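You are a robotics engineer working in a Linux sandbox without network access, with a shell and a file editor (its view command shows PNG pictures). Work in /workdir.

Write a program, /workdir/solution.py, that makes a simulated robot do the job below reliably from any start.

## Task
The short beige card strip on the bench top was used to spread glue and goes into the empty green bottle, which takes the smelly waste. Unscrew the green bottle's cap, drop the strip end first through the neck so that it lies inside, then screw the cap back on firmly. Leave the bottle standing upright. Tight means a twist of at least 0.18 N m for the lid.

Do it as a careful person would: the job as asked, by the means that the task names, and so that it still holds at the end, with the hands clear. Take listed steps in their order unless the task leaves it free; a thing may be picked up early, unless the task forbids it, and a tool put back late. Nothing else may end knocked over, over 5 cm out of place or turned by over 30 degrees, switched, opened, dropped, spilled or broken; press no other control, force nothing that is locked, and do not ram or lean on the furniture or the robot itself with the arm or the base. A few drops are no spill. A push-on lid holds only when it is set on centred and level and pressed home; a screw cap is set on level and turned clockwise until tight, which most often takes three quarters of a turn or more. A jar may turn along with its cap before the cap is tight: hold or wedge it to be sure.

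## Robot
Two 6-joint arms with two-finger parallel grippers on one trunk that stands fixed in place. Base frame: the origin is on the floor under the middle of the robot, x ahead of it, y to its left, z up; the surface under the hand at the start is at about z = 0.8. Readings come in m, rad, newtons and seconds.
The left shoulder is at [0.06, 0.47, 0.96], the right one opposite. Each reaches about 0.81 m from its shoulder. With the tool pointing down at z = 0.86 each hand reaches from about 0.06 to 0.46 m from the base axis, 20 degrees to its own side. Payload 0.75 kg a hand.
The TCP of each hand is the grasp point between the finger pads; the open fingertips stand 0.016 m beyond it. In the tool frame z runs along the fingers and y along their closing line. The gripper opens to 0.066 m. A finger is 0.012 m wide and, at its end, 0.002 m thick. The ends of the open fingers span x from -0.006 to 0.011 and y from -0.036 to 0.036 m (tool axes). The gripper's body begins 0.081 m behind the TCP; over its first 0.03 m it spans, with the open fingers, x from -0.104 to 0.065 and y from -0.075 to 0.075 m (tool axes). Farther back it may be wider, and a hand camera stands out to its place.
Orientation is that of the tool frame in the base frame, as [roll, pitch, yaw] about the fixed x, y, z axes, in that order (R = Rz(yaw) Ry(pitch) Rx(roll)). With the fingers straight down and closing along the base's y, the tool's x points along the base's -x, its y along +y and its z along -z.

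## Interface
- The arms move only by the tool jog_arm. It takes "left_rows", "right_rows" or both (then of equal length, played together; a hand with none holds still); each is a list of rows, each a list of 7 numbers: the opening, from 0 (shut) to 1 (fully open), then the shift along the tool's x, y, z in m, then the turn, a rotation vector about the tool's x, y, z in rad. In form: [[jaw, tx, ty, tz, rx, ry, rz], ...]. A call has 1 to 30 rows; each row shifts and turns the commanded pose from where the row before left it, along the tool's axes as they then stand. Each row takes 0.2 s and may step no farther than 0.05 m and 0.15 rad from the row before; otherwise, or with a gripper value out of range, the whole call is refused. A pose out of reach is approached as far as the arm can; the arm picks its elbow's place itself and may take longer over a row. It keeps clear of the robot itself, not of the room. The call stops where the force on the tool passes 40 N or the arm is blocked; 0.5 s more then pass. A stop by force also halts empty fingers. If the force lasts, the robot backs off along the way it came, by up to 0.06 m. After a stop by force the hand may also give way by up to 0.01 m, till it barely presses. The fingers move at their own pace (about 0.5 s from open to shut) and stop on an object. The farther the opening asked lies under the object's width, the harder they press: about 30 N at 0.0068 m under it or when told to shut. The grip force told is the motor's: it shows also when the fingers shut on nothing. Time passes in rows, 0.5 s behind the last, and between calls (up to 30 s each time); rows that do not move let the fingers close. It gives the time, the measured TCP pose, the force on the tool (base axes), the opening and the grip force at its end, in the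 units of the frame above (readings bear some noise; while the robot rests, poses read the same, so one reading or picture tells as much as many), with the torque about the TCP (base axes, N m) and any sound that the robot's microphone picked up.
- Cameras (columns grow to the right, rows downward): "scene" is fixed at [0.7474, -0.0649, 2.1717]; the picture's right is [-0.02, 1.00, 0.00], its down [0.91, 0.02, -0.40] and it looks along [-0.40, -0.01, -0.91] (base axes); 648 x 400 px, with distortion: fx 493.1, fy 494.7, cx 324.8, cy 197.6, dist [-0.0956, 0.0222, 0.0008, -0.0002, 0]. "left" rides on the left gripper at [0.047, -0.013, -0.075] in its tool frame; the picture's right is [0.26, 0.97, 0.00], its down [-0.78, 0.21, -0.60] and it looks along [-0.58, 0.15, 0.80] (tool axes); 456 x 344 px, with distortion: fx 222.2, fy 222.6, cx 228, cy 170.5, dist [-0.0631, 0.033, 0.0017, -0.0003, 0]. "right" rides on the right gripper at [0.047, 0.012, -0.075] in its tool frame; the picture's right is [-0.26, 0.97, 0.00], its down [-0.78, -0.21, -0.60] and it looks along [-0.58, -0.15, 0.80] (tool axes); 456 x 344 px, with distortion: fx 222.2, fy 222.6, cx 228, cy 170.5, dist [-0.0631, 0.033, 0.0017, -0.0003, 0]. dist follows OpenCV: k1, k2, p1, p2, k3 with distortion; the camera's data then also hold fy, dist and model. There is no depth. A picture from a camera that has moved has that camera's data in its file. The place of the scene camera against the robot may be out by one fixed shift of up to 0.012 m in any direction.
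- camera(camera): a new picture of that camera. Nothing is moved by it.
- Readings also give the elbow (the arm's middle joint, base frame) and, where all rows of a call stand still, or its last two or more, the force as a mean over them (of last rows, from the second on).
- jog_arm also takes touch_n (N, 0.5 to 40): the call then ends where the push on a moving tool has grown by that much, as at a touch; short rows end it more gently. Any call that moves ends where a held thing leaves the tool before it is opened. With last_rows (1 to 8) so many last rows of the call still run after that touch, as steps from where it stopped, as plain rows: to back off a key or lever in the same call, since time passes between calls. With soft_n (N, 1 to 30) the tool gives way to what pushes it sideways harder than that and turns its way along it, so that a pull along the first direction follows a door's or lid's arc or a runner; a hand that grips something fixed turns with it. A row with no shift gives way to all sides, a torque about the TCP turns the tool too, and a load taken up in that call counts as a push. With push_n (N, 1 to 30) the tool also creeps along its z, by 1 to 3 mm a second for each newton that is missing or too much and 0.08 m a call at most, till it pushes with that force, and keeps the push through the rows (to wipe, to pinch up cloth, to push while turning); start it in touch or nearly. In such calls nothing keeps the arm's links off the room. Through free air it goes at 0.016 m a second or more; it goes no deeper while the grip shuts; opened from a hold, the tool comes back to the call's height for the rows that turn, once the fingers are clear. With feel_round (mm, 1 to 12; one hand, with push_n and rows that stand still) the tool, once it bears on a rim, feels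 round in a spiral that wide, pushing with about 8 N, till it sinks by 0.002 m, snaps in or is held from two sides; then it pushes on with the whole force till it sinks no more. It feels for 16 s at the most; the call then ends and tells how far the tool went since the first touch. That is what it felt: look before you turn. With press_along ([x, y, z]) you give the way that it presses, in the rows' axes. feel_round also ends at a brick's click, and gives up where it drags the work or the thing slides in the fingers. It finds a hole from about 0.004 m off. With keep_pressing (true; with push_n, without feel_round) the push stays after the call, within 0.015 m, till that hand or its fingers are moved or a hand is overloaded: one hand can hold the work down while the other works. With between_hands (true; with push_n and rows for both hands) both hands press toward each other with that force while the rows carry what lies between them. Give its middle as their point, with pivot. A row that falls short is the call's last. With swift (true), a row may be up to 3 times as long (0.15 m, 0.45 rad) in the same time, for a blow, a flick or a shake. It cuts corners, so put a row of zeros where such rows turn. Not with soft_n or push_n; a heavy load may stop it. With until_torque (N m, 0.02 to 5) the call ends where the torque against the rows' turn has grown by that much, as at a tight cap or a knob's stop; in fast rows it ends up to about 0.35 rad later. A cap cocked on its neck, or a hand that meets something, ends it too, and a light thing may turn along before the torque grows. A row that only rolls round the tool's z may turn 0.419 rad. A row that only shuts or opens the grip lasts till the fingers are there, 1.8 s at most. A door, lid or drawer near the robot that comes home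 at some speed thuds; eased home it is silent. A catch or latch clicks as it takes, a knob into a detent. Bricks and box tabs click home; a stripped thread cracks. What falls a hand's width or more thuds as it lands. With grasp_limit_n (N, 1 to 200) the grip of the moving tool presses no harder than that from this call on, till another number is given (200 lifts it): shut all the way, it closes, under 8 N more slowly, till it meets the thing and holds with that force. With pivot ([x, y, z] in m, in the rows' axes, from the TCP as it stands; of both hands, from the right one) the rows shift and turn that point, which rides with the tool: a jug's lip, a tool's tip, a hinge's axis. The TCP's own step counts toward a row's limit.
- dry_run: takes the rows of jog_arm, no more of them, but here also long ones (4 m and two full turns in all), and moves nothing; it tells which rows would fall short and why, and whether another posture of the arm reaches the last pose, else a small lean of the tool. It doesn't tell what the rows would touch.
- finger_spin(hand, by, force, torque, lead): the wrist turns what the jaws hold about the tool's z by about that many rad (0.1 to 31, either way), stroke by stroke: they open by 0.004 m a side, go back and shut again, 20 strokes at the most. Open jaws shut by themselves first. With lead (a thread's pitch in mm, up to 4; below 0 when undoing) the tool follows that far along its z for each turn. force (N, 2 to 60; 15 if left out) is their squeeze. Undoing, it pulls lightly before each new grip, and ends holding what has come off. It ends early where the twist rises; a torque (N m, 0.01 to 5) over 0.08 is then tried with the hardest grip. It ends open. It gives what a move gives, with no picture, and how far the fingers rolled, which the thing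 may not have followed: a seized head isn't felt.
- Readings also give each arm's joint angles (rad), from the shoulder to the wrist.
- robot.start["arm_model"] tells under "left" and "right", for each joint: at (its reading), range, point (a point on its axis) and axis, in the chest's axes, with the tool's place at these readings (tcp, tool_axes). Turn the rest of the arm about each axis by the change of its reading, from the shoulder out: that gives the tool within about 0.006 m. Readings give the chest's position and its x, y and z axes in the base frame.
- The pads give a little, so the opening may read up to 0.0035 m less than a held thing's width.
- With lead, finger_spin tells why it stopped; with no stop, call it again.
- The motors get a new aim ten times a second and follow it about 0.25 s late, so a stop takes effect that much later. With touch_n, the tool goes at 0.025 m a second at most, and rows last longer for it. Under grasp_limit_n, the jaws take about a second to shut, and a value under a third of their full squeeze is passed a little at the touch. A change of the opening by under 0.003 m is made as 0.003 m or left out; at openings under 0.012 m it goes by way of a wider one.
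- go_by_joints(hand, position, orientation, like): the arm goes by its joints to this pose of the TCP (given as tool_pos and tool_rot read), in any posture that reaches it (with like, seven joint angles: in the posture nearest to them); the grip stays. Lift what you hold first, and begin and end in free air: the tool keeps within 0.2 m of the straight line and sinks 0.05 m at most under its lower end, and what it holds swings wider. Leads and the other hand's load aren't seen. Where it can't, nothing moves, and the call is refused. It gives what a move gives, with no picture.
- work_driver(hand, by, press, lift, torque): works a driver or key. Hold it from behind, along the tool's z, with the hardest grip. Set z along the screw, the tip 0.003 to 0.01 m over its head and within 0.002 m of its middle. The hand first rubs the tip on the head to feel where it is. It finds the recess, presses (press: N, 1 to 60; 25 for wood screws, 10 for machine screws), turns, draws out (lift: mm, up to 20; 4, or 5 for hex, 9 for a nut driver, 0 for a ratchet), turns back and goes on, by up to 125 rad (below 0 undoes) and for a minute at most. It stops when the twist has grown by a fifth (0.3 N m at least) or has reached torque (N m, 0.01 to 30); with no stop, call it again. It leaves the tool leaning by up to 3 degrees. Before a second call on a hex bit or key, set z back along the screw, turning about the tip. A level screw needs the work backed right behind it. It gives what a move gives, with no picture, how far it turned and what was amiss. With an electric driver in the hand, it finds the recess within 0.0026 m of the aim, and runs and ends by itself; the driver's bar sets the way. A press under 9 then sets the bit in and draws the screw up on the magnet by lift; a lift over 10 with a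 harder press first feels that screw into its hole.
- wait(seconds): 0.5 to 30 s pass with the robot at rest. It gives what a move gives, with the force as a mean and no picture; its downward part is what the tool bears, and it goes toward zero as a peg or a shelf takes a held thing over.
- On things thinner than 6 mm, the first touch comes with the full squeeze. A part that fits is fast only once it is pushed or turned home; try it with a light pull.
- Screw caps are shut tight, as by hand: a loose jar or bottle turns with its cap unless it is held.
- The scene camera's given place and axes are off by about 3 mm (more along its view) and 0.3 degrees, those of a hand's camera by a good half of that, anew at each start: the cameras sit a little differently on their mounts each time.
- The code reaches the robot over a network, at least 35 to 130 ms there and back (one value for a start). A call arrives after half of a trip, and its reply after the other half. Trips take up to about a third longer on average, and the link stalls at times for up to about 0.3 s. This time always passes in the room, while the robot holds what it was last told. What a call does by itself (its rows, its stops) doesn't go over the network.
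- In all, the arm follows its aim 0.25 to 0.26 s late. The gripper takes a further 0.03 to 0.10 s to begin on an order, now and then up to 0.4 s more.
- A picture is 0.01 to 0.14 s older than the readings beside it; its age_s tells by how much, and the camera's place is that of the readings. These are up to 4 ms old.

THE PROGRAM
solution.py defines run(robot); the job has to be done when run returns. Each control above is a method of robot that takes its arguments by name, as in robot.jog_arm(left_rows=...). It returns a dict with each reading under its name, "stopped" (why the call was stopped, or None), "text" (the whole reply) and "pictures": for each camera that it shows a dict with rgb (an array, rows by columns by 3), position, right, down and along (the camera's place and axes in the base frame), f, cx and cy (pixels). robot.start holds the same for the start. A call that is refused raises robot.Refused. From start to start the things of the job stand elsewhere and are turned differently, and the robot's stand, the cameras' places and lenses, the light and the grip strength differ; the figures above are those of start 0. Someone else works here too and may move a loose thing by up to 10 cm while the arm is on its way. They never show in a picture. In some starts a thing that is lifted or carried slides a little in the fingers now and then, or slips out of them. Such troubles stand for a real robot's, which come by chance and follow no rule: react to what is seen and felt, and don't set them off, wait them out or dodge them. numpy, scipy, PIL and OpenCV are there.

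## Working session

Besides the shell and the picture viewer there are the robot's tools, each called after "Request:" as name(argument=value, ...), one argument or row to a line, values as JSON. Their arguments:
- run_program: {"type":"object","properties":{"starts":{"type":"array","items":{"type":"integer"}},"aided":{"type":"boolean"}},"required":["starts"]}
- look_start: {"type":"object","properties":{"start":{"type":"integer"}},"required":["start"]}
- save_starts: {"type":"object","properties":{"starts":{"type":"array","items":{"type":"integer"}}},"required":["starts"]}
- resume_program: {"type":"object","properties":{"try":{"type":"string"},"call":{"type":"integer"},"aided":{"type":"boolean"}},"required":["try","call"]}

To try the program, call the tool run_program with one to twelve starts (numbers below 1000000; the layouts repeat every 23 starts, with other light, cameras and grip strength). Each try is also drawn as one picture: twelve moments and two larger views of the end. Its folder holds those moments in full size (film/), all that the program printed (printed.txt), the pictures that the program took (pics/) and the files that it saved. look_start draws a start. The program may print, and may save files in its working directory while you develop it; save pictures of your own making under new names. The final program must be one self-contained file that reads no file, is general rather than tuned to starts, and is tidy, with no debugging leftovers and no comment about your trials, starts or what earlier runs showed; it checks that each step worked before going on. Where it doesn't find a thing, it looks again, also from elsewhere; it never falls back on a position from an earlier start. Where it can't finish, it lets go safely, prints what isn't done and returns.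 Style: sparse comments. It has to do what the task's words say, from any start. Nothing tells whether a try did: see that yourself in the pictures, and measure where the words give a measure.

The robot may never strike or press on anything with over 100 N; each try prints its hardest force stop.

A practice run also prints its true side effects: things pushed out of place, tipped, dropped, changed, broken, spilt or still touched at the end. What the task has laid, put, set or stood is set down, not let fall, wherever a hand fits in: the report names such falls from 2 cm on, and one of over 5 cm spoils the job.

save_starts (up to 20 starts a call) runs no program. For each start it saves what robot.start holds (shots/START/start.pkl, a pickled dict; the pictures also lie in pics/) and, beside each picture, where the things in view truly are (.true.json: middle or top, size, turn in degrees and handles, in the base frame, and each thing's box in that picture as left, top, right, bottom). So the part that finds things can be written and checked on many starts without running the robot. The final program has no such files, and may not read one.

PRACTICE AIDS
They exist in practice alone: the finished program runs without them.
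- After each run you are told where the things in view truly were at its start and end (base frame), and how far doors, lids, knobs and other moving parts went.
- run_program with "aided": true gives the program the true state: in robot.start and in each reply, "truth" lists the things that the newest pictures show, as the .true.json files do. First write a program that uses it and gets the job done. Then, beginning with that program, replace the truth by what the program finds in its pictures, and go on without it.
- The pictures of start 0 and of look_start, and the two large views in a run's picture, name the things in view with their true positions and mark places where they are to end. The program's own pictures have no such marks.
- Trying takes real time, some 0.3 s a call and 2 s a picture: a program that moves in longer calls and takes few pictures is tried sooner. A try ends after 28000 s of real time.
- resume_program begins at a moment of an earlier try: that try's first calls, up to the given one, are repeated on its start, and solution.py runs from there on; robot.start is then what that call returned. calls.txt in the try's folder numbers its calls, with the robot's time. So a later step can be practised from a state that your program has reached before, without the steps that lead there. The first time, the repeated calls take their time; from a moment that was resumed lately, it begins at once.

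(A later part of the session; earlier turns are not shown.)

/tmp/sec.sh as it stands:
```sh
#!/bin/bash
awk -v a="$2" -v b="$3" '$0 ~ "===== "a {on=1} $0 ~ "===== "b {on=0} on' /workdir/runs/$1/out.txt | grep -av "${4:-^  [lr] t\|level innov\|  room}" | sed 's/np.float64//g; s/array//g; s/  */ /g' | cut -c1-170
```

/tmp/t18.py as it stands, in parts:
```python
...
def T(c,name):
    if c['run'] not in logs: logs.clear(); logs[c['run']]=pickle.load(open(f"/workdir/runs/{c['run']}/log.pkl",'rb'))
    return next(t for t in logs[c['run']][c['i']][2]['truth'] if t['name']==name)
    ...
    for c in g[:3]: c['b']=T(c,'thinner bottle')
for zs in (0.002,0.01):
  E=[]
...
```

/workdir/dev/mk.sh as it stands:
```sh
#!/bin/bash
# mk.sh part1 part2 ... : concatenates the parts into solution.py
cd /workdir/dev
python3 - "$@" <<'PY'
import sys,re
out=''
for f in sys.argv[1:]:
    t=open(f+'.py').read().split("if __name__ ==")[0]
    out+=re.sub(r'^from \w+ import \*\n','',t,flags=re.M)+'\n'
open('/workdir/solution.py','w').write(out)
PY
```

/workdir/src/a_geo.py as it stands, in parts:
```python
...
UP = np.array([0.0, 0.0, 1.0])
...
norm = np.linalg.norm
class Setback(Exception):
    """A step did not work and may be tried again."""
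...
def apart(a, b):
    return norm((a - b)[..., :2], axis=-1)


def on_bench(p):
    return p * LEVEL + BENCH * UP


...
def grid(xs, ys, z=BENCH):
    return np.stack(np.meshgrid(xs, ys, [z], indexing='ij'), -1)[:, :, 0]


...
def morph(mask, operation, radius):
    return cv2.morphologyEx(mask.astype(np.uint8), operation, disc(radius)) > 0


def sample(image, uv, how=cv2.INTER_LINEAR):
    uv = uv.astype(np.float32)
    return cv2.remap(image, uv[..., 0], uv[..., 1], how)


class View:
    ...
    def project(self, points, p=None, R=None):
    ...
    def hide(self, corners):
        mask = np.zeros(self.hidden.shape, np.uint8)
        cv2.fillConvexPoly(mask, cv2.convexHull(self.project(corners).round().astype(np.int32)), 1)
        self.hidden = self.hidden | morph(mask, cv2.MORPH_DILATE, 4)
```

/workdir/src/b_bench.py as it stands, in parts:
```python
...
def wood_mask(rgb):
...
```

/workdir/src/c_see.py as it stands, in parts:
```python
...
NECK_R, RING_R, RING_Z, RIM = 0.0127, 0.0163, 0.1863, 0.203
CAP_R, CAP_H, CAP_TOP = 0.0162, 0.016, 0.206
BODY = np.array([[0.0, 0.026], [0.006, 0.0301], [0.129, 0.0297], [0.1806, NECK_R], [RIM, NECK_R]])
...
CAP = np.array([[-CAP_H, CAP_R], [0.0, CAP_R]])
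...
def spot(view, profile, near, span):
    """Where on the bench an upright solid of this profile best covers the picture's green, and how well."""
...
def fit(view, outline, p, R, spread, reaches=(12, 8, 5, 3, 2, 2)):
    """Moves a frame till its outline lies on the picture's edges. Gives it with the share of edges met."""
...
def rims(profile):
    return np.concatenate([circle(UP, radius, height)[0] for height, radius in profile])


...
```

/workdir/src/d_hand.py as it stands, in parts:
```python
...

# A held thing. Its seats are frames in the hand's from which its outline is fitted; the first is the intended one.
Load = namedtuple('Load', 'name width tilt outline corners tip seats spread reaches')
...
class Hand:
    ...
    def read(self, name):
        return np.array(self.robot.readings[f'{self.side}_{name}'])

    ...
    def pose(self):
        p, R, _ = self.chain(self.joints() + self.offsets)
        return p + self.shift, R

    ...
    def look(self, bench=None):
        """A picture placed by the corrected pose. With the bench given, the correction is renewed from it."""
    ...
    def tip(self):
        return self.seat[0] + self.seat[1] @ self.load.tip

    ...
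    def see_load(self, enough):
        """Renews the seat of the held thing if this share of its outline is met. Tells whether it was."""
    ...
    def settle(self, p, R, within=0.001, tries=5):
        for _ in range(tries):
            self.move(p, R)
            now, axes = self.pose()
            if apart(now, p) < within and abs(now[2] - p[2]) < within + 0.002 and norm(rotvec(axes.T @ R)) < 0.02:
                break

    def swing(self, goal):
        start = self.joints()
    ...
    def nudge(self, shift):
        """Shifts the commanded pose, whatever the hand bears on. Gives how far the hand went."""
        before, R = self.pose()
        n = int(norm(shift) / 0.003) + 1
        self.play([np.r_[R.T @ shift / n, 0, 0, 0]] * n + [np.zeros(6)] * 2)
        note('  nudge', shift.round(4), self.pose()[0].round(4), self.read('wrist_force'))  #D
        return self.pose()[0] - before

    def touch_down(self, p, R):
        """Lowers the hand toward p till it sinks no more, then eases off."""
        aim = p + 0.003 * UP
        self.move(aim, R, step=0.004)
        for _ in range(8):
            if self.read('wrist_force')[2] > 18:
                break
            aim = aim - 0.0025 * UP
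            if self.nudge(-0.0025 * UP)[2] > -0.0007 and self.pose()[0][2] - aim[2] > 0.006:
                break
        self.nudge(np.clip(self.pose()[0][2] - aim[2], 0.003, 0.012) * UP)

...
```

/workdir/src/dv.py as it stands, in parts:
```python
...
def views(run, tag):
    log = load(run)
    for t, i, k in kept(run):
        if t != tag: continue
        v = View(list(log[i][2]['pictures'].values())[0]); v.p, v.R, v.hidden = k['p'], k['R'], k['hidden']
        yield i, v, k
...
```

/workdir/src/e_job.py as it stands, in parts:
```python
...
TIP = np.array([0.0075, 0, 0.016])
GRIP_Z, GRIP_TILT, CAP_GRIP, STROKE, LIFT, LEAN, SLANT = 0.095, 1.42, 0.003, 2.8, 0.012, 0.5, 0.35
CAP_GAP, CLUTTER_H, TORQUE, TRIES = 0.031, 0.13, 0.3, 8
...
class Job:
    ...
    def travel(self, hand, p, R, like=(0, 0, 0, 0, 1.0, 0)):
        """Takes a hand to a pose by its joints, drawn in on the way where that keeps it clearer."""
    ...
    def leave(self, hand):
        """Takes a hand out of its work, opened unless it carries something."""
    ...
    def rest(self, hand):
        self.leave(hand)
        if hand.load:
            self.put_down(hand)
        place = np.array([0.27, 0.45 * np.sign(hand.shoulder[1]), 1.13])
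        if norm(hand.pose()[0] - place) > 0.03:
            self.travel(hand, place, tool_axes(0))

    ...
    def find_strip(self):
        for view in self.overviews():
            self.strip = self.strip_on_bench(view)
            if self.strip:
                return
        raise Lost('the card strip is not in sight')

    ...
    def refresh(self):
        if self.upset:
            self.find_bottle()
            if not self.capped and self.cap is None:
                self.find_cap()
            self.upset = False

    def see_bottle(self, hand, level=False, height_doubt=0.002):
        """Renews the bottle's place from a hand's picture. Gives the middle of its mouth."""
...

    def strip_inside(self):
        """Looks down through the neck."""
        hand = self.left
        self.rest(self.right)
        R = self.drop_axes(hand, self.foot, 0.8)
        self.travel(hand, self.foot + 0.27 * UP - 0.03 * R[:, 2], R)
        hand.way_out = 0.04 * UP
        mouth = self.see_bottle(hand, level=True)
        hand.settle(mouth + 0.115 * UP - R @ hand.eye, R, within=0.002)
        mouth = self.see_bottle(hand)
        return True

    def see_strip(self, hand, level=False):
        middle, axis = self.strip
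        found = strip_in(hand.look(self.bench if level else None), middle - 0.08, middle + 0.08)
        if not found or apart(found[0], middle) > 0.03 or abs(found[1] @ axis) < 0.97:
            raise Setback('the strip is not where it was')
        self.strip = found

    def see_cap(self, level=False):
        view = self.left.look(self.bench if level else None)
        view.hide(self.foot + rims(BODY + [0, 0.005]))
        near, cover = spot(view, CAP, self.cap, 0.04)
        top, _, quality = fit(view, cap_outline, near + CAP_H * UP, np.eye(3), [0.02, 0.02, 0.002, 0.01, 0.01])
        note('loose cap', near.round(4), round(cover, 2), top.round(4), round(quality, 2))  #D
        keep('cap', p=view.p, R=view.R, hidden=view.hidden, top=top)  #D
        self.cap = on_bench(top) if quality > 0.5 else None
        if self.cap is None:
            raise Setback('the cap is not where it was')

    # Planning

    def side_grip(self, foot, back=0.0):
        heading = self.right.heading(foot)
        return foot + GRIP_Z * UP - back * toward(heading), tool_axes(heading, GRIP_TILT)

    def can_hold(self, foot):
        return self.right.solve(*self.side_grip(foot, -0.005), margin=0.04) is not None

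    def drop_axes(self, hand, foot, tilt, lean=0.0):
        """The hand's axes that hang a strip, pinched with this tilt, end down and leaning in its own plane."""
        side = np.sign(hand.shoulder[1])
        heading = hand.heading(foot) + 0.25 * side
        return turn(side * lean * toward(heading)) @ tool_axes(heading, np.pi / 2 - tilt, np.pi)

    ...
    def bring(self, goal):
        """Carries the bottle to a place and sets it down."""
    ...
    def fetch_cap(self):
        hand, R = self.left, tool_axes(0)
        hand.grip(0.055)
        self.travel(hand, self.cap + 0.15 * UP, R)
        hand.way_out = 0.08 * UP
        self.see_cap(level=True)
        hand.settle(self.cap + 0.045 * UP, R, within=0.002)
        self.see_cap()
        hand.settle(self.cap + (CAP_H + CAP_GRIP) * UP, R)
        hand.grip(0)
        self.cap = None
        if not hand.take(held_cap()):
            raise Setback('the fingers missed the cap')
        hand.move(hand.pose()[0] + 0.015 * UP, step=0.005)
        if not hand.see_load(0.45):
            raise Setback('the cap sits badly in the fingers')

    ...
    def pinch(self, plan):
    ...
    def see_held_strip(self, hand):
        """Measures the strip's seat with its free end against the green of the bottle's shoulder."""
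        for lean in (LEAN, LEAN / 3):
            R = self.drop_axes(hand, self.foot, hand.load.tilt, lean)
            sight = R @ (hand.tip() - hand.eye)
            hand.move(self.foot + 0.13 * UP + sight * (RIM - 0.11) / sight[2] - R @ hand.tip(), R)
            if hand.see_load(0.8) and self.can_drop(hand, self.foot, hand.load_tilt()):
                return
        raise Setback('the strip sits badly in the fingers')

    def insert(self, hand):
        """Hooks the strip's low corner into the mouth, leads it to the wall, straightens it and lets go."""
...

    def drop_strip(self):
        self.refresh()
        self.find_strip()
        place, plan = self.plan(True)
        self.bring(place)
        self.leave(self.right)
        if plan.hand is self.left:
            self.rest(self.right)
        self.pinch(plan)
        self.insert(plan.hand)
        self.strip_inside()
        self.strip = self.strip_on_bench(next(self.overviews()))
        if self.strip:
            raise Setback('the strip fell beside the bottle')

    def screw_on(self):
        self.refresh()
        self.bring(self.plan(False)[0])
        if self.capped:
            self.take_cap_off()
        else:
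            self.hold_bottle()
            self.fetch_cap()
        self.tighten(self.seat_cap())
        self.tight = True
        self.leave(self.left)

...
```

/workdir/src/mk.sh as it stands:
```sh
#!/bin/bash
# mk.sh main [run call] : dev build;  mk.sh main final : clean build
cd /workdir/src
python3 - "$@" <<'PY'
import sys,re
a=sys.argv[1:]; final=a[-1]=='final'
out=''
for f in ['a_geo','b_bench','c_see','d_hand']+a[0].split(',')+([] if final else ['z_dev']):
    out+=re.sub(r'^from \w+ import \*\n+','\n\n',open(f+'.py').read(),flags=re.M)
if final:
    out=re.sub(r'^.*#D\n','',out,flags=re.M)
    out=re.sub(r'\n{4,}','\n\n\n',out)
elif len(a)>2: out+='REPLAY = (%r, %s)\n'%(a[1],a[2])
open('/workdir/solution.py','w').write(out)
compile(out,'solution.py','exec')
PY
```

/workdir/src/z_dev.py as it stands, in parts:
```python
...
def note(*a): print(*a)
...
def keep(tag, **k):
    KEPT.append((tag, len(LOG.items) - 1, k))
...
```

View /tmp/m.png

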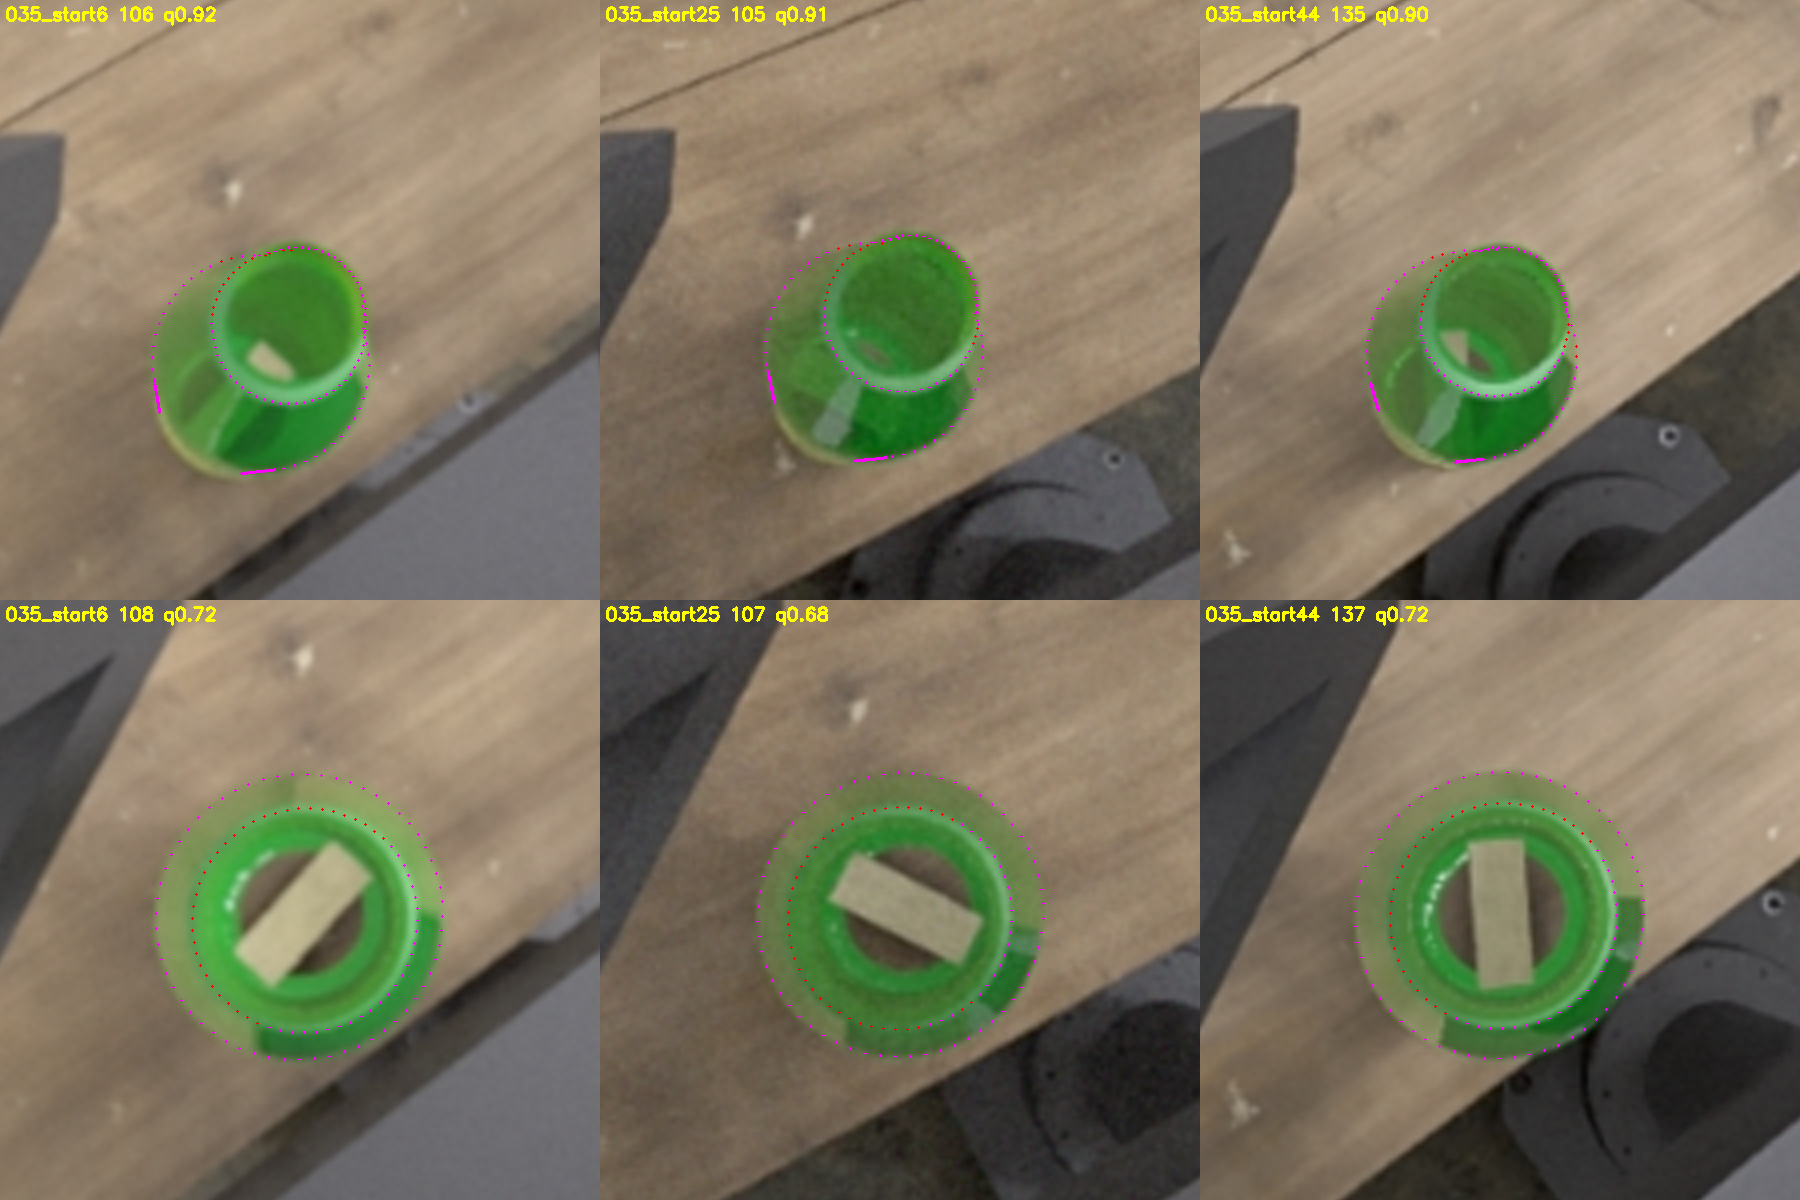

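```bash
cd /workdir/src; sed -i 's/rehide(c); p,R=c\[.pose.\]; v=c\[.view.\];/rehide(c); p,R=c["pose"]; v=c["view"]; v.soft=blur(v.rgb,0.7);/; s/for zs in (0.002,0.01)/for zs in (0.01,)/' /tmp/t18.py; python3 /tmp/t18.py 2>&1 | tail -25
cat > /tmp/t23.py <<'E'
import sys,time; sys.path.insert(0,'/workdir/src')
from dv import *
import c_see
from e_job import *
import glob
D=[]
for run in [r.split('/')[-1] for r in sorted(glob.glob('/workdir/runs/033_*'))][:6]:
  for i,v,k in views(run,'bottle'):
    if k['side']!='left': continue
    row=[]
    for taper in (0,0.33):
        c_see.TAPER=taper
        f,A,q=fit(v,partial(bottle_outline,capped=k['capped']),k['foot'],np.eye(3),[0.02,0.02,0.002,0.01,0.01])
        row.append((f+RIM*A[:,2],q))
    R=k['pose'][1]
    D.append(np.r_[R.T@(row[1][0]-row[0][0])*1e3,row[0][1],row[1][1]])
D=np.array(D); print(len(D),D.mean(0).round(2),D.std(0).round(2),D[:,4].min())
E
python3 /tmp/t23.py
```

```text
026_start12   |   0.4  -1.0   2.3 q0.94 n78 |   0.1   1.6   0.5 q0.97 n58 |  -0.5   0.9   1.5 q0.83 n93
026_start20   |   0.4  -1.9   0.4 q0.97 n131 |   0.0  -0.4  -0.3 q0.94 n88 |   0.9   1.5  -3.1 q0.74 n80
027_start11   |  -0.2  -1.8   1.5 q0.94 n119 |  -0.3   1.0  -0.5 q0.96 n80 |   0.9   1.5  -2.8 q0.84 n81
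027_start13   |  -1.0   3.3  -2.5 q0.99 n72 |  -0.6   1.6  -0.9 q0.98 n55 |   0.2   1.8  -1.3 q0.88 n92
027_start21   |  -0.2   2.0  -1.0 q0.97 n137 |  -0.6  -1.5   1.8 q0.93 n72 |  -2.3   4.4  -4.8 q0.89 n76
027_start7    |  -0.9   1.1   0.3 q0.97 n70 |  -1.0   1.1   0.2 q1.00 n44 |  -0.3   0.3  -0.2 q0.84 n92
027_start8    |   2.1  54.6  -7.8 q0.13 n177 |   0.1  -1.6   2.2 q1.00 n57 |  -1.3   1.6  -2.1 q0.90 n86
033_start23   |  85.1  47.6  -3.2 q0.06 n113 |   0.3  -0.5  -0.4 q0.90 n81 |   0.0   0.7  -0.7 q0.79 n73
033_start24   |   0.6  -3.1   2.4 q0.94 n112 |   0.6  -2.9   2.9 q0.92 n85 |   0.3  -1.6   0.8 q0.74 n70
033_start25   |   0.6  -0.8   1.2 q0.90 n105 |   0.0   2.3  -1.2 q0.95 n65 |  -0.1   0.5   0.9 q0.82 n84
033_start27   |   0.4  -0.5   0.0 q0.97 n98 |   0.6   0.4  -0.2 q0.85 n61 |   0.6   0.0  -0.5 q0.79 n71
033_start28   |  -1.9  -0.2   0.1 q0.89 n152 |  -1.5   0.1   0.1 q0.92 n96 |  -1.4   0.7   0.2 q0.75 n75
033_start28   |  -1.2  -0.2   1.6 q0.90 n143 |  -1.0   0.3   1.3 q0.92 n96 |  -1.0   0.5   1.8 q0.73 n71
033_start28   |   0.6  -0.9   2.3 q0.95 n170 |   0.7  -1.7   2.7 q0.91 n127 |  -0.7   0.8  -0.8 q0.76 n63
033_start31   |  -1.0  -2.4   4.3 q0.94 n111 |   0.1  -2.2   5.2 q0.94 n79 |  -0.4   1.6  -1.9 q0.73 n77
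033_start37   | 113.8  42.2  -9.3 q0.10 n121 |  -0.2   3.0  -0.9 q0.97 n65 |   0.1   1.6   0.6 q0.83 n96
033_start40   |   0.9  -4.9   5.6 q0.84 n82 |   0.8  -5.0   5.4 q0.87 n75 |   0.1  -2.0   3.0 q0.73 n97
033_start41   |  -0.3  -2.7   5.0 q0.95 n149 |  -0.2  -1.9   4.7 q0.92 n101 |   0.7   1.0   0.1 q0.67 n60
033_start44   |  -0.1  -0.4   3.1 q0.91 n98 |   0.2  -2.7   4.5 q0.96 n52 |  -0.7   1.3  -1.2 q0.79 n73
033_start45   | 109.5 111.3  -5.0 q0.09 n176 |  -0.2  -2.1   2.8 q0.88 n78 |   1.5   0.4  -0.6 q0.76 n75
033_start45   |   0.3   0.1  -0.6 q0.96 n136 |   0.2  -1.2   1.0 q0.93 n76 |  -1.4   3.0  -4.0 q0.86 n84
0.01 mean [[14.7, 11.5, 0.0], [-0.1, -0.6, 1.5], [-0.2, 1.0, -0.7]] sd [[36.3, 28.2, 3.8], [0.6, 1.9, 2.1], [0.9, 1.3, 1.9]]
43 [ 0.04 -0.06 -0.08  0.84  0.86] [0.25 0.13 0.43 0.06 0.05] 0.7511961722488039
```

```bash
cd /workdir/runs; /tmp/sec.sh 035_start25 'screw_on 0' 'screw_on 1' 'level innov\|  room' | tail -22; /tmp/sec.sh 035_start25 'screw_on 1' 'put_back' | grep -a "AT \|held\|Setb\|loose" | head -20
```

```text
 r t287 [0.279 0.1145 0.896 ] err [1.3 0.6 1. ] [ 0.5 -0.1 -0.1] F [ -4.9 -14.3 5.6] gap 0.0661 q [ 1.2 0.7 1.8 -0. -0.7 -0. ]
 #140 pic right tle [0.298, 0.158, 0.901] -39 0 lid [0.362, 0.358, 0.808] 153 0
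bottle [0.2936 0.1571 0.8 ] 0.84 [0.2947 0.1612 0.8031] [0.2952 0.1605 1.0061] [ 0.2 0.1 -0. ] [0.91 0.91] 172
 r t289 [0.2848 0.1352 0.8941] err [-0.7 -0.4 -0.9] [-0.1 0.3 0.2] F [ -4.3 -13.9 6.3] gap 0.0661 q [ 1.2 0.7 1.6 -0. -0.7 -0. ]
 #142 pic right tle [0.298, 0.158, 0.901] -39 0 lid [0.362, 0.358, 0.808] 153 0
bottle [0.2938 0.1581 0.8 ] 0.83 [0.2947 0.1612 0.803 ] [0.2953 0.1603 1.006 ] [0.3 0.2 0. ] [0.71 0.72] 168
 r t291 [0.296 0.1627 0.8958] err [-0.1 -0.9 0.8] [ 0. 0.3 -0.1] F [ -4.9 -16. 4.7] gap 0.0661 q [ 1.2 0.8 1.5 -0. -0.6 -0. ]
 r grip 0 0.0557 32.8 [0.2963 0.1634 0.8958]
 l grip 0.055 0.0551 0.1 [0.2628 0.4473 1.132 ]
 l t296 [0.3662 0.3612 0.9496] err [ 3.2 1.2 -0.4] [ 0.2 0.1 -0.2] F [ 2.4 -0.1 8. ] gap 0.0551 q [-0.4 -0. 2. -0. 1.2 -0.4]
 #147 pic left tle [0.298, 0.159, 0.902] -39 0 lid [0.362, 0.358, 0.808] 153 0
loose cap [0.3624 0.3639 0.8 ] 1.0 [0.3614 0.3635 0.8171] 0.98
 l t300 [0.361 0.3631 0.8459] err [-0.3 -0.4 0.9] [-0.1 0.4 0.2] F [ 1.9 -1.7 7.1] gap 0.0551 q [-0.4 0.2 2.2 -0. 0.8 -0.4]
 #149 pic left tle [0.298, 0.159, 0.902] -39 0 lid [0.362, 0.358, 0.808] 153 0
loose cap [0.3634 0.3651 0.8 ] 1.0 [0.3615 0.3645 0.8183] 0.96
 l t301 [0.3625 0.3637 0.8218] err [ 0.9 -0.7 2.8] [-0.2 -0.2 0. ] F [ 2.6 -2. 21.4] gap 0.0551 q [-0.4 0.2 2.2 -0. 0.7 -0.4]
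 l t302 [0.3626 0.3637 0.8218] err [ 1. -0.7 2.8] [-0. -0.4 0. ] F [-0.8 -0.1 30. ] gap 0.0551 q [-0.4 0.2 2.2 -0. 0.7 -0.4]
 l t303 [0.3627 0.3639 0.8217] err [ 1.1 -0.5 2.7] [-0.2 -0.6 0. ] F [-0.2 -1.7 38.2] gap 0.0551 q [-0.4 0.2 2.2 -0. 0.7 -0.4]
 l t304 [0.3626 0.3639 0.8217] err [ 1. -0.5 2.7] [-0.2 -0.6 0. ] F [-4.1 -2. 36.7] gap 0.0551 q [-0.4 0.2 2.2 -0. 0.7 -0.4]
STOP stopped in row 3 (left hand): the force on the tool passed its limit at 41 N (the readings are from after the stop); the commanded pose is now the mea
 l t306 [0.3625 0.3636 0.822 ] err [ 0.9 -0.8 3. ] [-0.2 -0.4 0.2] F [ 3. -0.9 6. ] gap 0.0551 q [-0.4 0.2 2.2 -0. 0.7 -0.4]
Setback in screw_on: stopped in row 3 (left hand): the force on the tool passed its limit at 41 N (the readings are from after the stop); the commanded pose is now the me
loose cap [0.3627 0.3641 0.8 ] 1.0 [0.3611 0.3634 0.8171] 0.92
loose cap [0.3633 0.3649 0.8 ] 1.0 [0.3612 0.364 0.8177] 0.93
held cap [-0.5 0.6 -0.6] [-0. 0.1 0. ] 1.0 1.0 4
held cap [-1.1 0.4 -0.7] [ 0.1 -4.5 0. ] 0.82 0.77 1
AT landed [ 0.1 4. -1.2] [0.3 0.3 7.3]
AT slid [-1.7 -4.1 -0.7] [-8.4 9.1 13.5]
AT level [-1.1 -1.5 1.2] [-12.9 12.1 10.8]
AT turned [-0.9 -4.2 -7.9] [-1.4 2.1 9.6]
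```

```bash
cd /workdir/src && cat > /tmp/ed.py <<'E'
def sub(f, a, b, n=1):
    f='/workdir/src/'+f; s=open(f).read(); assert s.count(a)==n, (f, a, s.count(a)); open(f,'w').write(s.replace(a,b))
def between(f, a, b, new):
    f='/workdir/src/'+f; s=open(f).read(); i=s.index(a); j=s.index(b,i); open(f,'w').write(s[:i]+new+s[j:])
E
python3 - <<'E'
import sys; sys.path.insert(0,'/tmp')
from ed import *
sub('e_job.py', "2.8, 0.012, 0.5, 0.35", "2.8, 0.014, 0.5, 0.35")
sub('d_hand.py', """            now, axes = self.pose()
            if apart(now, p) < within""", """            now, axes = self.pose()
            if self.read('wrist_force')[2] > BEARING and now[2] > p[2] + 0.001:
                self.nudge(0.005 * UP)
                break
            if apart(now, p) < within""")
sub('d_hand.py', "if self.read('wrist_force')[2] > 18:", "if self.read('wrist_force')[2] > BEARING:")
sub('d_hand.py', "# A held thing.", "BEARING = 18\n# A held thing.")
between('e_job.py', "    def see_cap(self, level=False):", "    # Planning", '''    def see_cap(self, level=False):
        """Renews the place of the cap on the bench. Gives the middle of its top."""
        view = self.left.look(self.bench if level else None)
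        view.hide(self.foot + rims(BODY + [0, 0.005]))
        near, cover = spot(view, CAP, self.cap, 0.04)
        top, _, quality = fit(view, cap_outline, near + CAP_H * UP, np.eye(3), [0.02, 0.02, 0.005, 0.01, 0.01])
        note('loose cap', near.round(4), round(cover, 2), top.round(4), round(quality, 2))  #D
        keep('cap', p=view.p, R=view.R, hidden=view.hidden, top=top)  #D
        self.cap = on_bench(top) if quality > 0.5 else None
        if self.cap is None:
            raise Setback('the cap is not where it was')
        return top

''')
sub('e_job.py', """        self.see_cap()
        hand.settle(self.cap + (CAP_H + CAP_GRIP) * UP, R)
""", """        hand.settle(self.see_cap() + CAP_GRIP * UP, R)
""")
between('e_job.py', "    def strip_inside(self):", "    def see_strip(", '''    def strip_inside(self):
        """Looks down through the neck for the strip."""
        hand = self.left
        self.rest(self.right)
        R = self.drop_axes(hand, self.foot, 0.8)
        self.travel(hand, self.foot + 0.27 * UP - 0.03 * R[:, 2], R)
        hand.way_out = 0.04 * UP
        mouth = self.see_bottle(hand, level=True)
        hand.settle(mouth + 0.115 * UP - R @ hand.eye, R, within=0.002)
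        return card_in_mouth(hand.look(), mouth)

''')
s=open('/workdir/src/c_see.py').read()
s+='''

def card_in_mouth(view, mouth):
    """Whether the mouth, seen from above, shows a patch that is about as pale as the wood around and yellower."""
    steps = np.arange(-0.008, 0.0081, 0.0005)
    points = grid(mouth[0] + steps, mouth[1] + steps, mouth[2])
    wood = np.median(view.rgb[wood_mask(view.rgb)], axis=0)
    red, green, blue = np.log((sample(view.soft, view.project(points)) + 2) / (wood + 2)).transpose(2, 0, 1)
    card = (green > -0.3) & (green - red > 0.03) & (green - red < 0.25) & (np.abs(green - blue) < 0.3)
    note('inside', morph(card & (apart(points, mouth) < 0.008), cv2.MORPH_OPEN, 2).sum(), np.round([np.median(v[card]) for v in (red, green, blue)], 2))  #D
    return morph(card & (apart(points, mouth) < 0.008), cv2.MORPH_OPEN, 2).sum() > 40
'''
open('/workdir/src/c_see.py','w').write(s)
sub('e_job.py', """            hand.see_load(0.8)
            note('TIP moved', ((hand.tip() - tip) * 1e3).round(1))  #D
""", """            if not hand.see_load(0.7) or norm(hand.tip() - tip) > 0.004:
                raise Setback('the strip shifted in the fingers')
            note('TIP moved', ((hand.tip() - tip) * 1e3).round(1))  #D
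""")
between('e_job.py', "    def drop_strip(self):", "    def screw_on(self):", '''    def drop_strip(self):
        self.refresh()
        try:
            self.find_strip()
        except Lost:
            if self.strip_inside():
                return
            raise
        place, plan = self.plan(True)
        self.bring(place)
        self.leave(self.right)
        if plan.hand is self.left:
            self.rest(self.right)
        self.pinch(plan)
        self.strip = None
        self.insert(plan.hand)
        if not self.strip_inside():
            raise Setback('the strip is not seen in the bottle')

''')
E
cat > /tmp/t24.py <<'E'
import sys,time; sys.path.insert(0,'/workdir/src')
from dv import *
from e_job import *
for run,ns in (('035_start6',(106,108)),('035_start25',(105,107)),('035_start44',(135,137))):
  for i,v,k in views(run,'bottle'):
    if i==ns[0]: mouth=k['foot']+RIM*k['axes'][:,2]
    if i==ns[1]: print(card_in_mouth(v,mouth), np.median(v.rgb[wood_mask(v.rgb)],axis=0))
E
python3 /tmp/t24.py; ./mk.sh e_job
```

```text
inside 453 [0.17 0.3  0.21]
True [143. 120.  97.]
inside 430 [0.03 0.17 0.13]
True [128. 106.  85.]
inside 418 [-0.07  0.04 -0.04]
True [138. 119.  96.]
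```

```bash
cd /workdir/src && sed -i 's/(green > -0.3) & (green - red > 0.03)/(green > -0.5) \& (green - red > 0.03)/' c_see.py && ./mk.sh e_job
```

```text
(no output)
```

Request:
run_program(
  starts=[6,28,44,45,24,40],
  aided=true,
)

```text
start 6: the program ran to its end; ended at 392 s after 202 calls; force stops 0; side effects: none; picture: runs/036_start6/film.png
truly, at the start (base frame, m): thinner bottle middle [0.302, 0.038, 0.901], turned 172.0 degrees; card strip middle [0.447, -0.084, 0.801], turned -80.0 degrees; lid middle [0.302, 0.038, 0.998], turned 172.0 degrees; lasting margin middle [0.521, -0.202, 0.901], its own corners [[0.59, -0.163, 0.887], [0.472, -0.178, 0.915], [0.472, -0.231, 0.916], [0.59, -0.23, 0.887]], 49% lying open; lasting margin middle [0.521, -0.348, 0.9], its own corners [[0.59, -0.32, 0.887], [0.472, -0.319, 0.914], [0.472, -0.372, 0.914], [0.59, -0.387, 0.887]], 44% lying open
truly, at the end (base frame, m): thinner bottle middle [0.303, 0.039, 0.901], turned 175.0 degrees; lasting margin middle [0.521, -0.348, 0.9], its own corners [[0.59, -0.32, 0.887], [0.472, -0.319, 0.914], [0.472, -0.372, 0.914], [0.59, -0.387, 0.887]], 44% lying open; lasting margin middle [0.521, -0.202, 0.901], its own corners [[0.59, -0.163, 0.887], [0.472, -0.178, 0.915], [0.472, -0.231, 0.916], [0.59, -0.23, 0.887]], 49% lying open; shoe on its last middle [0.59, -0.349, 0.853], turned 180.0 degrees; lid middle [0.303, 0.039, 0.999], turned 179.0 degrees; pincer handle middle [0.58, -0.485, 0.809], turned to 10.0 degrees (shut 0.0, open 42.0)
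truly, parts that move: bench stove knob turns from 0 (shut) to 150 (open) degrees: 0 at the start, 0 to 0 on the way, 0 at the end; pincer handle turns from 0 (shut) to 42 (open) degrees: 10 at the start, 10 to 10 on the way, 10 at the end
Setback in unscrew: the bottle slid in the fingers
 SOUND heard: thud
 TURNED 240.0 [-0.18 -0.11 -0.42] [-0.53  0.24  0.33] tle [0.243, 0.134, 0.902] -177 0 rip [0.243, 0.135, 0.81] 137 169 lid [0.242, 0.134, 0.999] -173 0
 Done: the strip is in the bottle and the cap is on tight.

start 28: the program ran to its end; ended at 392 s after 210 calls; force stops 0; side effects: none; picture: runs/036_start28/film.png
truly, at the start (base frame, m): thinner bottle middle [0.388, 0.281, 0.901], turned -70.0 degrees; card strip middle [0.359, 0.108, 0.801], turned 101.0 degrees; lid middle [0.388, 0.281, 0.998], turned -70.0 degrees; lasting margin middle [0.571, -0.348, 0.9], its own corners [[0.64, -0.32, 0.887], [0.522, -0.319, 0.914], [0.522, -0.372, 0.914], [0.64, -0.387, 0.887]], 44% lying open; bench stove knob middle [0.55, 0.358, 0.858], turned to 0.0 degrees (shut 0.0, open 150.0)
truly, at the end (base frame, m): thinner bottle middle [0.386, 0.283, 0.901], turned -70.0 degrees; lid middle [0.386, 0.283, 0.999], turned -60.0 degrees; lasting margin middle [0.571, -0.348, 0.9], its own corners [[0.64, -0.32, 0.887], [0.522, -0.319, 0.914], [0.522, -0.372, 0.914], [0.64, -0.387, 0.887]], 44% lying open; bench stove knob middle [0.55, 0.358, 0.858], turned to 0.0 degrees (shut 0.0, open 150.0); lasting margin middle [0.571, -0.202, 0.901], its own corners [[0.64, -0.163, 0.887], [0.522, -0.178, 0.915], [0.522, -0.231, 0.916], [0.64, -0.23, 0.887]], 49% lying open
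truly, parts that move: bench stove knob turns from 0 (shut) to 150 (open) degrees: 0 at the start, 0 to 0 on the way, 0 at the end; pincer handle turns from 0 (shut) to 42 (open) degrees: 10 at the start, 10 to 10 on the way, 10 at the end
SOUND heard: thud
 TURNED 241.0 [ 0.12 -0.09 -0.39] [ 0.31 -0.08  0.33] tle [0.295, 0.164, 0.902] -94 1 rip [0.295, 0.163, 0.812] 61 164 lid [0.295, 0.165, 0.999] -83 1
 Done: the strip is in the bottle and the cap is on tight.

start 44: the program ran to its end; ended at 200 s after 110 calls; force stops 0; side effects: thinner bottle was pushed out of place; shank strip is still touched; picture: runs/036_start44/film.png
truly, at the start (base frame, m): thinner bottle middle [0.453, 0.206, 0.901], turned 93.0 degrees; card strip middle [0.459, 0.11, 0.801], turned 124.0 degrees; lid middle [0.453, 0.206, 0.998], turned 93.0 degrees; lasting margin middle [0.571, -0.298, 0.9], its own corners [[0.64, -0.27, 0.887], [0.522, -0.269, 0.914], [0.522, -0.322, 0.914], [0.64, -0.337, 0.887]], 44% lying open; bench stove knob middle [0.55, 0.408, 0.858], turned to 0.0 degrees (shut 0.0, open 150.0)
truly, at the end (base frame, m): thinner bottle middle [0.302, 0.073, 0.901], turned 67.0 degrees; card strip middle [0.274, 0.076, 1.085], turned -137.0 degrees; lid middle [0.364, 0.338, 0.808], turned -96.0 degrees; lasting margin middle [0.571, -0.298, 0.9], its own corners [[0.64, -0.27, 0.887], [0.522, -0.269, 0.914], [0.522, -0.322, 0.914], [0.64, -0.337, 0.887]], 44% lying open; lasting margin middle [0.571, -0.152, 0.901], its own corners [[0.64, -0.113, 0.887], [0.522, -0.128, 0.915], [0.522, -0.181, 0.916], [0.64, -0.18, 0.887]], 49% lying open
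truly, parts that move: bench stove knob turns from 0 (shut) to 150 (open) degrees: 0 at the start, 0 to 0 on the way, 0 at the end
Setback in drop_strip: the strip shifted in the fingers
 Setback in drop_strip: there is no place for the strip
 Setback in drop_strip: there is no place for the strip
 Setback in drop_strip: there is no place for the strip
 Setback in drop_strip: there is no place for the strip
 Setback in drop_strip: there is no place for the strip
 Setback in drop_strip: there is no place for the strip
 Setback in drop_strip: there is no place for the strip
 Setback in screw_on: there is no place for the strip
 Setback in screw_on: there is no place for the strip
 Setback in screw_on: there is no place for the strip
 Setback in screw_on: there is no place for the strip
 Setback in screw_on: there is no place for the strip
 Setback in screw_on: there is no place for the strip

start 45: the program ran to its end; ended at 349 s after 185 calls; force stops 0; side effects: none; picture: runs/036_start45/film.png
truly, at the start (base frame, m): thinner bottle middle [0.468, 0.12, 0.901], turned -60.0 degrees; card strip middle [0.37, 0.045, 0.801], turned 90.0 degrees; lid middle [0.468, 0.12, 0.998], turned -60.0 degrees; lasting margin middle [0.571, -0.348, 0.9], its own corners [[0.64, -0.32, 0.887], [0.522, -0.319, 0.914], [0.522, -0.372, 0.914], [0.64, -0.387, 0.887]], 44% lying open
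truly, at the end (base frame, m): thinner bottle middle [0.469, 0.122, 0.901], turned -57.0 degrees; lasting margin middle [0.571, -0.348, 0.9], its own corners [[0.64, -0.32, 0.887], [0.522, -0.319, 0.914], [0.522, -0.372, 0.914], [0.64, -0.387, 0.887]], 44% lying open; bench stove knob middle [0.55, 0.358, 0.858], turned to 0.0 degrees (shut 0.0, open 150.0); lid middle [0.469, 0.122, 0.999], turned -51.0 degrees
truly, parts that move: bench stove knob turns from 0 (shut) to 150 (open) degrees: 0 at the start, 0 to 0 on the way, 0 at the end; pincer handle turns from 0 (shut) to 42 (open) degrees: 10 at the start, 10 to 10 on the way, 10 at the end
SOUND heard: thud
 TURNED 241.0 [-0.31 -0.09 -0.38] [-0.42  0.26  0.27] tle [0.294, 0.135, 0.902] -44 1 rip [0.294, 0.134, 0.812] 52 164 lid [0.295, 0.135, 0.999] -38 1
 Done: the strip is in the bottle and the cap is on tight.

start 24: the program ran to its end; ended at 487 s after 256 calls; force stops 0; side effects: shank strip is still touched; picture: runs/036_start24/film.png
truly, at the start (base frame, m): thinner bottle middle [0.467, 0.112, 0.901], turned -170.0 degrees; card strip middle [0.48, -0.053, 0.801], turned 123.0 degrees; lid middle [0.467, 0.112, 0.998], turned -170.0 degrees; lasting margin middle [0.571, -0.348, 0.9], its own corners [[0.64, -0.32, 0.887], [0.522, -0.319, 0.914], [0.522, -0.372, 0.914], [0.64, -0.387, 0.887]], 44% lying open
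truly, at the end (base frame, m): thinner bottle middle [0.298, 0.088, 0.901], turned -159.0 degrees; card strip middle [0.343, 0.236, 0.873], turned -39.0 degrees; bench stove knob middle [0.55, 0.358, 0.858], turned to 0.0 degrees (shut 0.0, open 150.0); bound insole middle [0.65, 0.101, 0.807], turned 2.0 degrees; bound insole middle [0.65, 0.101, 0.802], turned 0.0 degrees; lasting margin middle [0.571, -0.348, 0.9], its own corners [[0.64, -0.32, 0.887], [0.522, -0.319, 0.914], [0.522, -0.372, 0.914], [0.64, -0.387, 0.887]], 44% lying open; bench gas stove middle [0.734, 0.34, 0.867], turned -90.0 degrees; shoe on its last middle [0.64, -0.051, 0.853], turned -180.0 degrees
truly, parts that move: bench stove knob turns from 0 (shut) to 150 (open) degrees: 0 at the start, 0 to 0 on the way, 0 at the end
Setback in drop_strip: the strip is not where it was
 SOUND heard: thud
 Setback in drop_strip: stopped in row 6 (left hand): the held thing left the tool; the commanded pose is now the measured one
 Setback in drop_strip: the strip shifted in the fingers
 Setback in drop_strip: the left hand cannot go straight to [0.337 0.25  0.829]
 Setback in drop_strip: the left hand cannot go straight to [0.337 0.25  0.829]
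 Setback in drop_strip: the left hand cannot go straight to [0.337 0.25  0.829]
 Setback in drop_strip: the left hand cannot go straight to [0.337 0.25  0.829]
 Setback in drop_strip: the left hand cannot go straight to [0.337 0.25  0.829]
 Setback in screw_on: the left hand cannot go straight to [0.337 0.25  0.829]
 Setback in screw_on: the left hand cannot go straight to [0.337 0.25  0.829]
 Setback in screw_on: the left hand cannot go straight to [0.337 0.25  0.829]
 Setback in screw_on: the left hand cannot go straight to [0.337 0.25  0.829]
 Setback in screw_on: the left hand cannot go straight to [0.337 0.25  0.829]

start 40: the program ran to its end; ended at 455 s after 244 calls; force stops 0; side effects: none; picture: runs/036_start40/film.png
truly, at the start (base frame, m): thinner bottle middle [0.402, 0.26, 0.901], turned -12.0 degrees; card strip middle [0.436, 0.084, 0.801], turned 111.0 degrees; lid middle [0.402, 0.26, 0.998], turned -12.0 degrees; lasting margin middle [0.571, -0.348, 0.9], its own corners [[0.64, -0.32, 0.887], [0.522, -0.319, 0.914], [0.522, -0.372, 0.914], [0.64, -0.387, 0.887]], 44% lying open
truly, at the end (base frame, m): thinner bottle middle [0.402, 0.262, 0.901], turned -13.0 degrees; lid middle [0.402, 0.262, 0.999], turned -3.0 degrees; lasting margin middle [0.571, -0.348, 0.9], its own corners [[0.64, -0.32, 0.887], [0.522, -0.319, 0.914], [0.522, -0.372, 0.914], [0.64, -0.387, 0.887]], 44% lying open; bench stove knob middle [0.55, 0.358, 0.858], turned to 0.0 degrees (shut 0.0, open 150.0); lasting margin middle [0.571, -0.202, 0.901], its own corners [[0.64, -0.163, 0.887], [0.522, -0.178, 0.915], [0.522, -0.231, 0.916], [0.64, -0.23, 0.887]], 49% lying open
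truly, parts that move: bench stove knob turns from 0 (shut) to 150 (open) degrees: 0 at the start, 0 to 0 on the way, 0 at the end
Setback in drop_strip: stopped in row 5 (right hand): the held thing left the tool; the commanded pose is now the measured one
 SOUND heard: thud
 TURNED 239.0 [-0.06 -0.01 -0.36] [-0.11  0.16  0.26] tle [0.327, 0.147, 0.902] -31 1 rip [0.326, 0.145, 0.812] -127 14 lid [0.327, 0.148, 0.999] -22 1
 Done: the strip is in the bottle and the cap is on tight.
```

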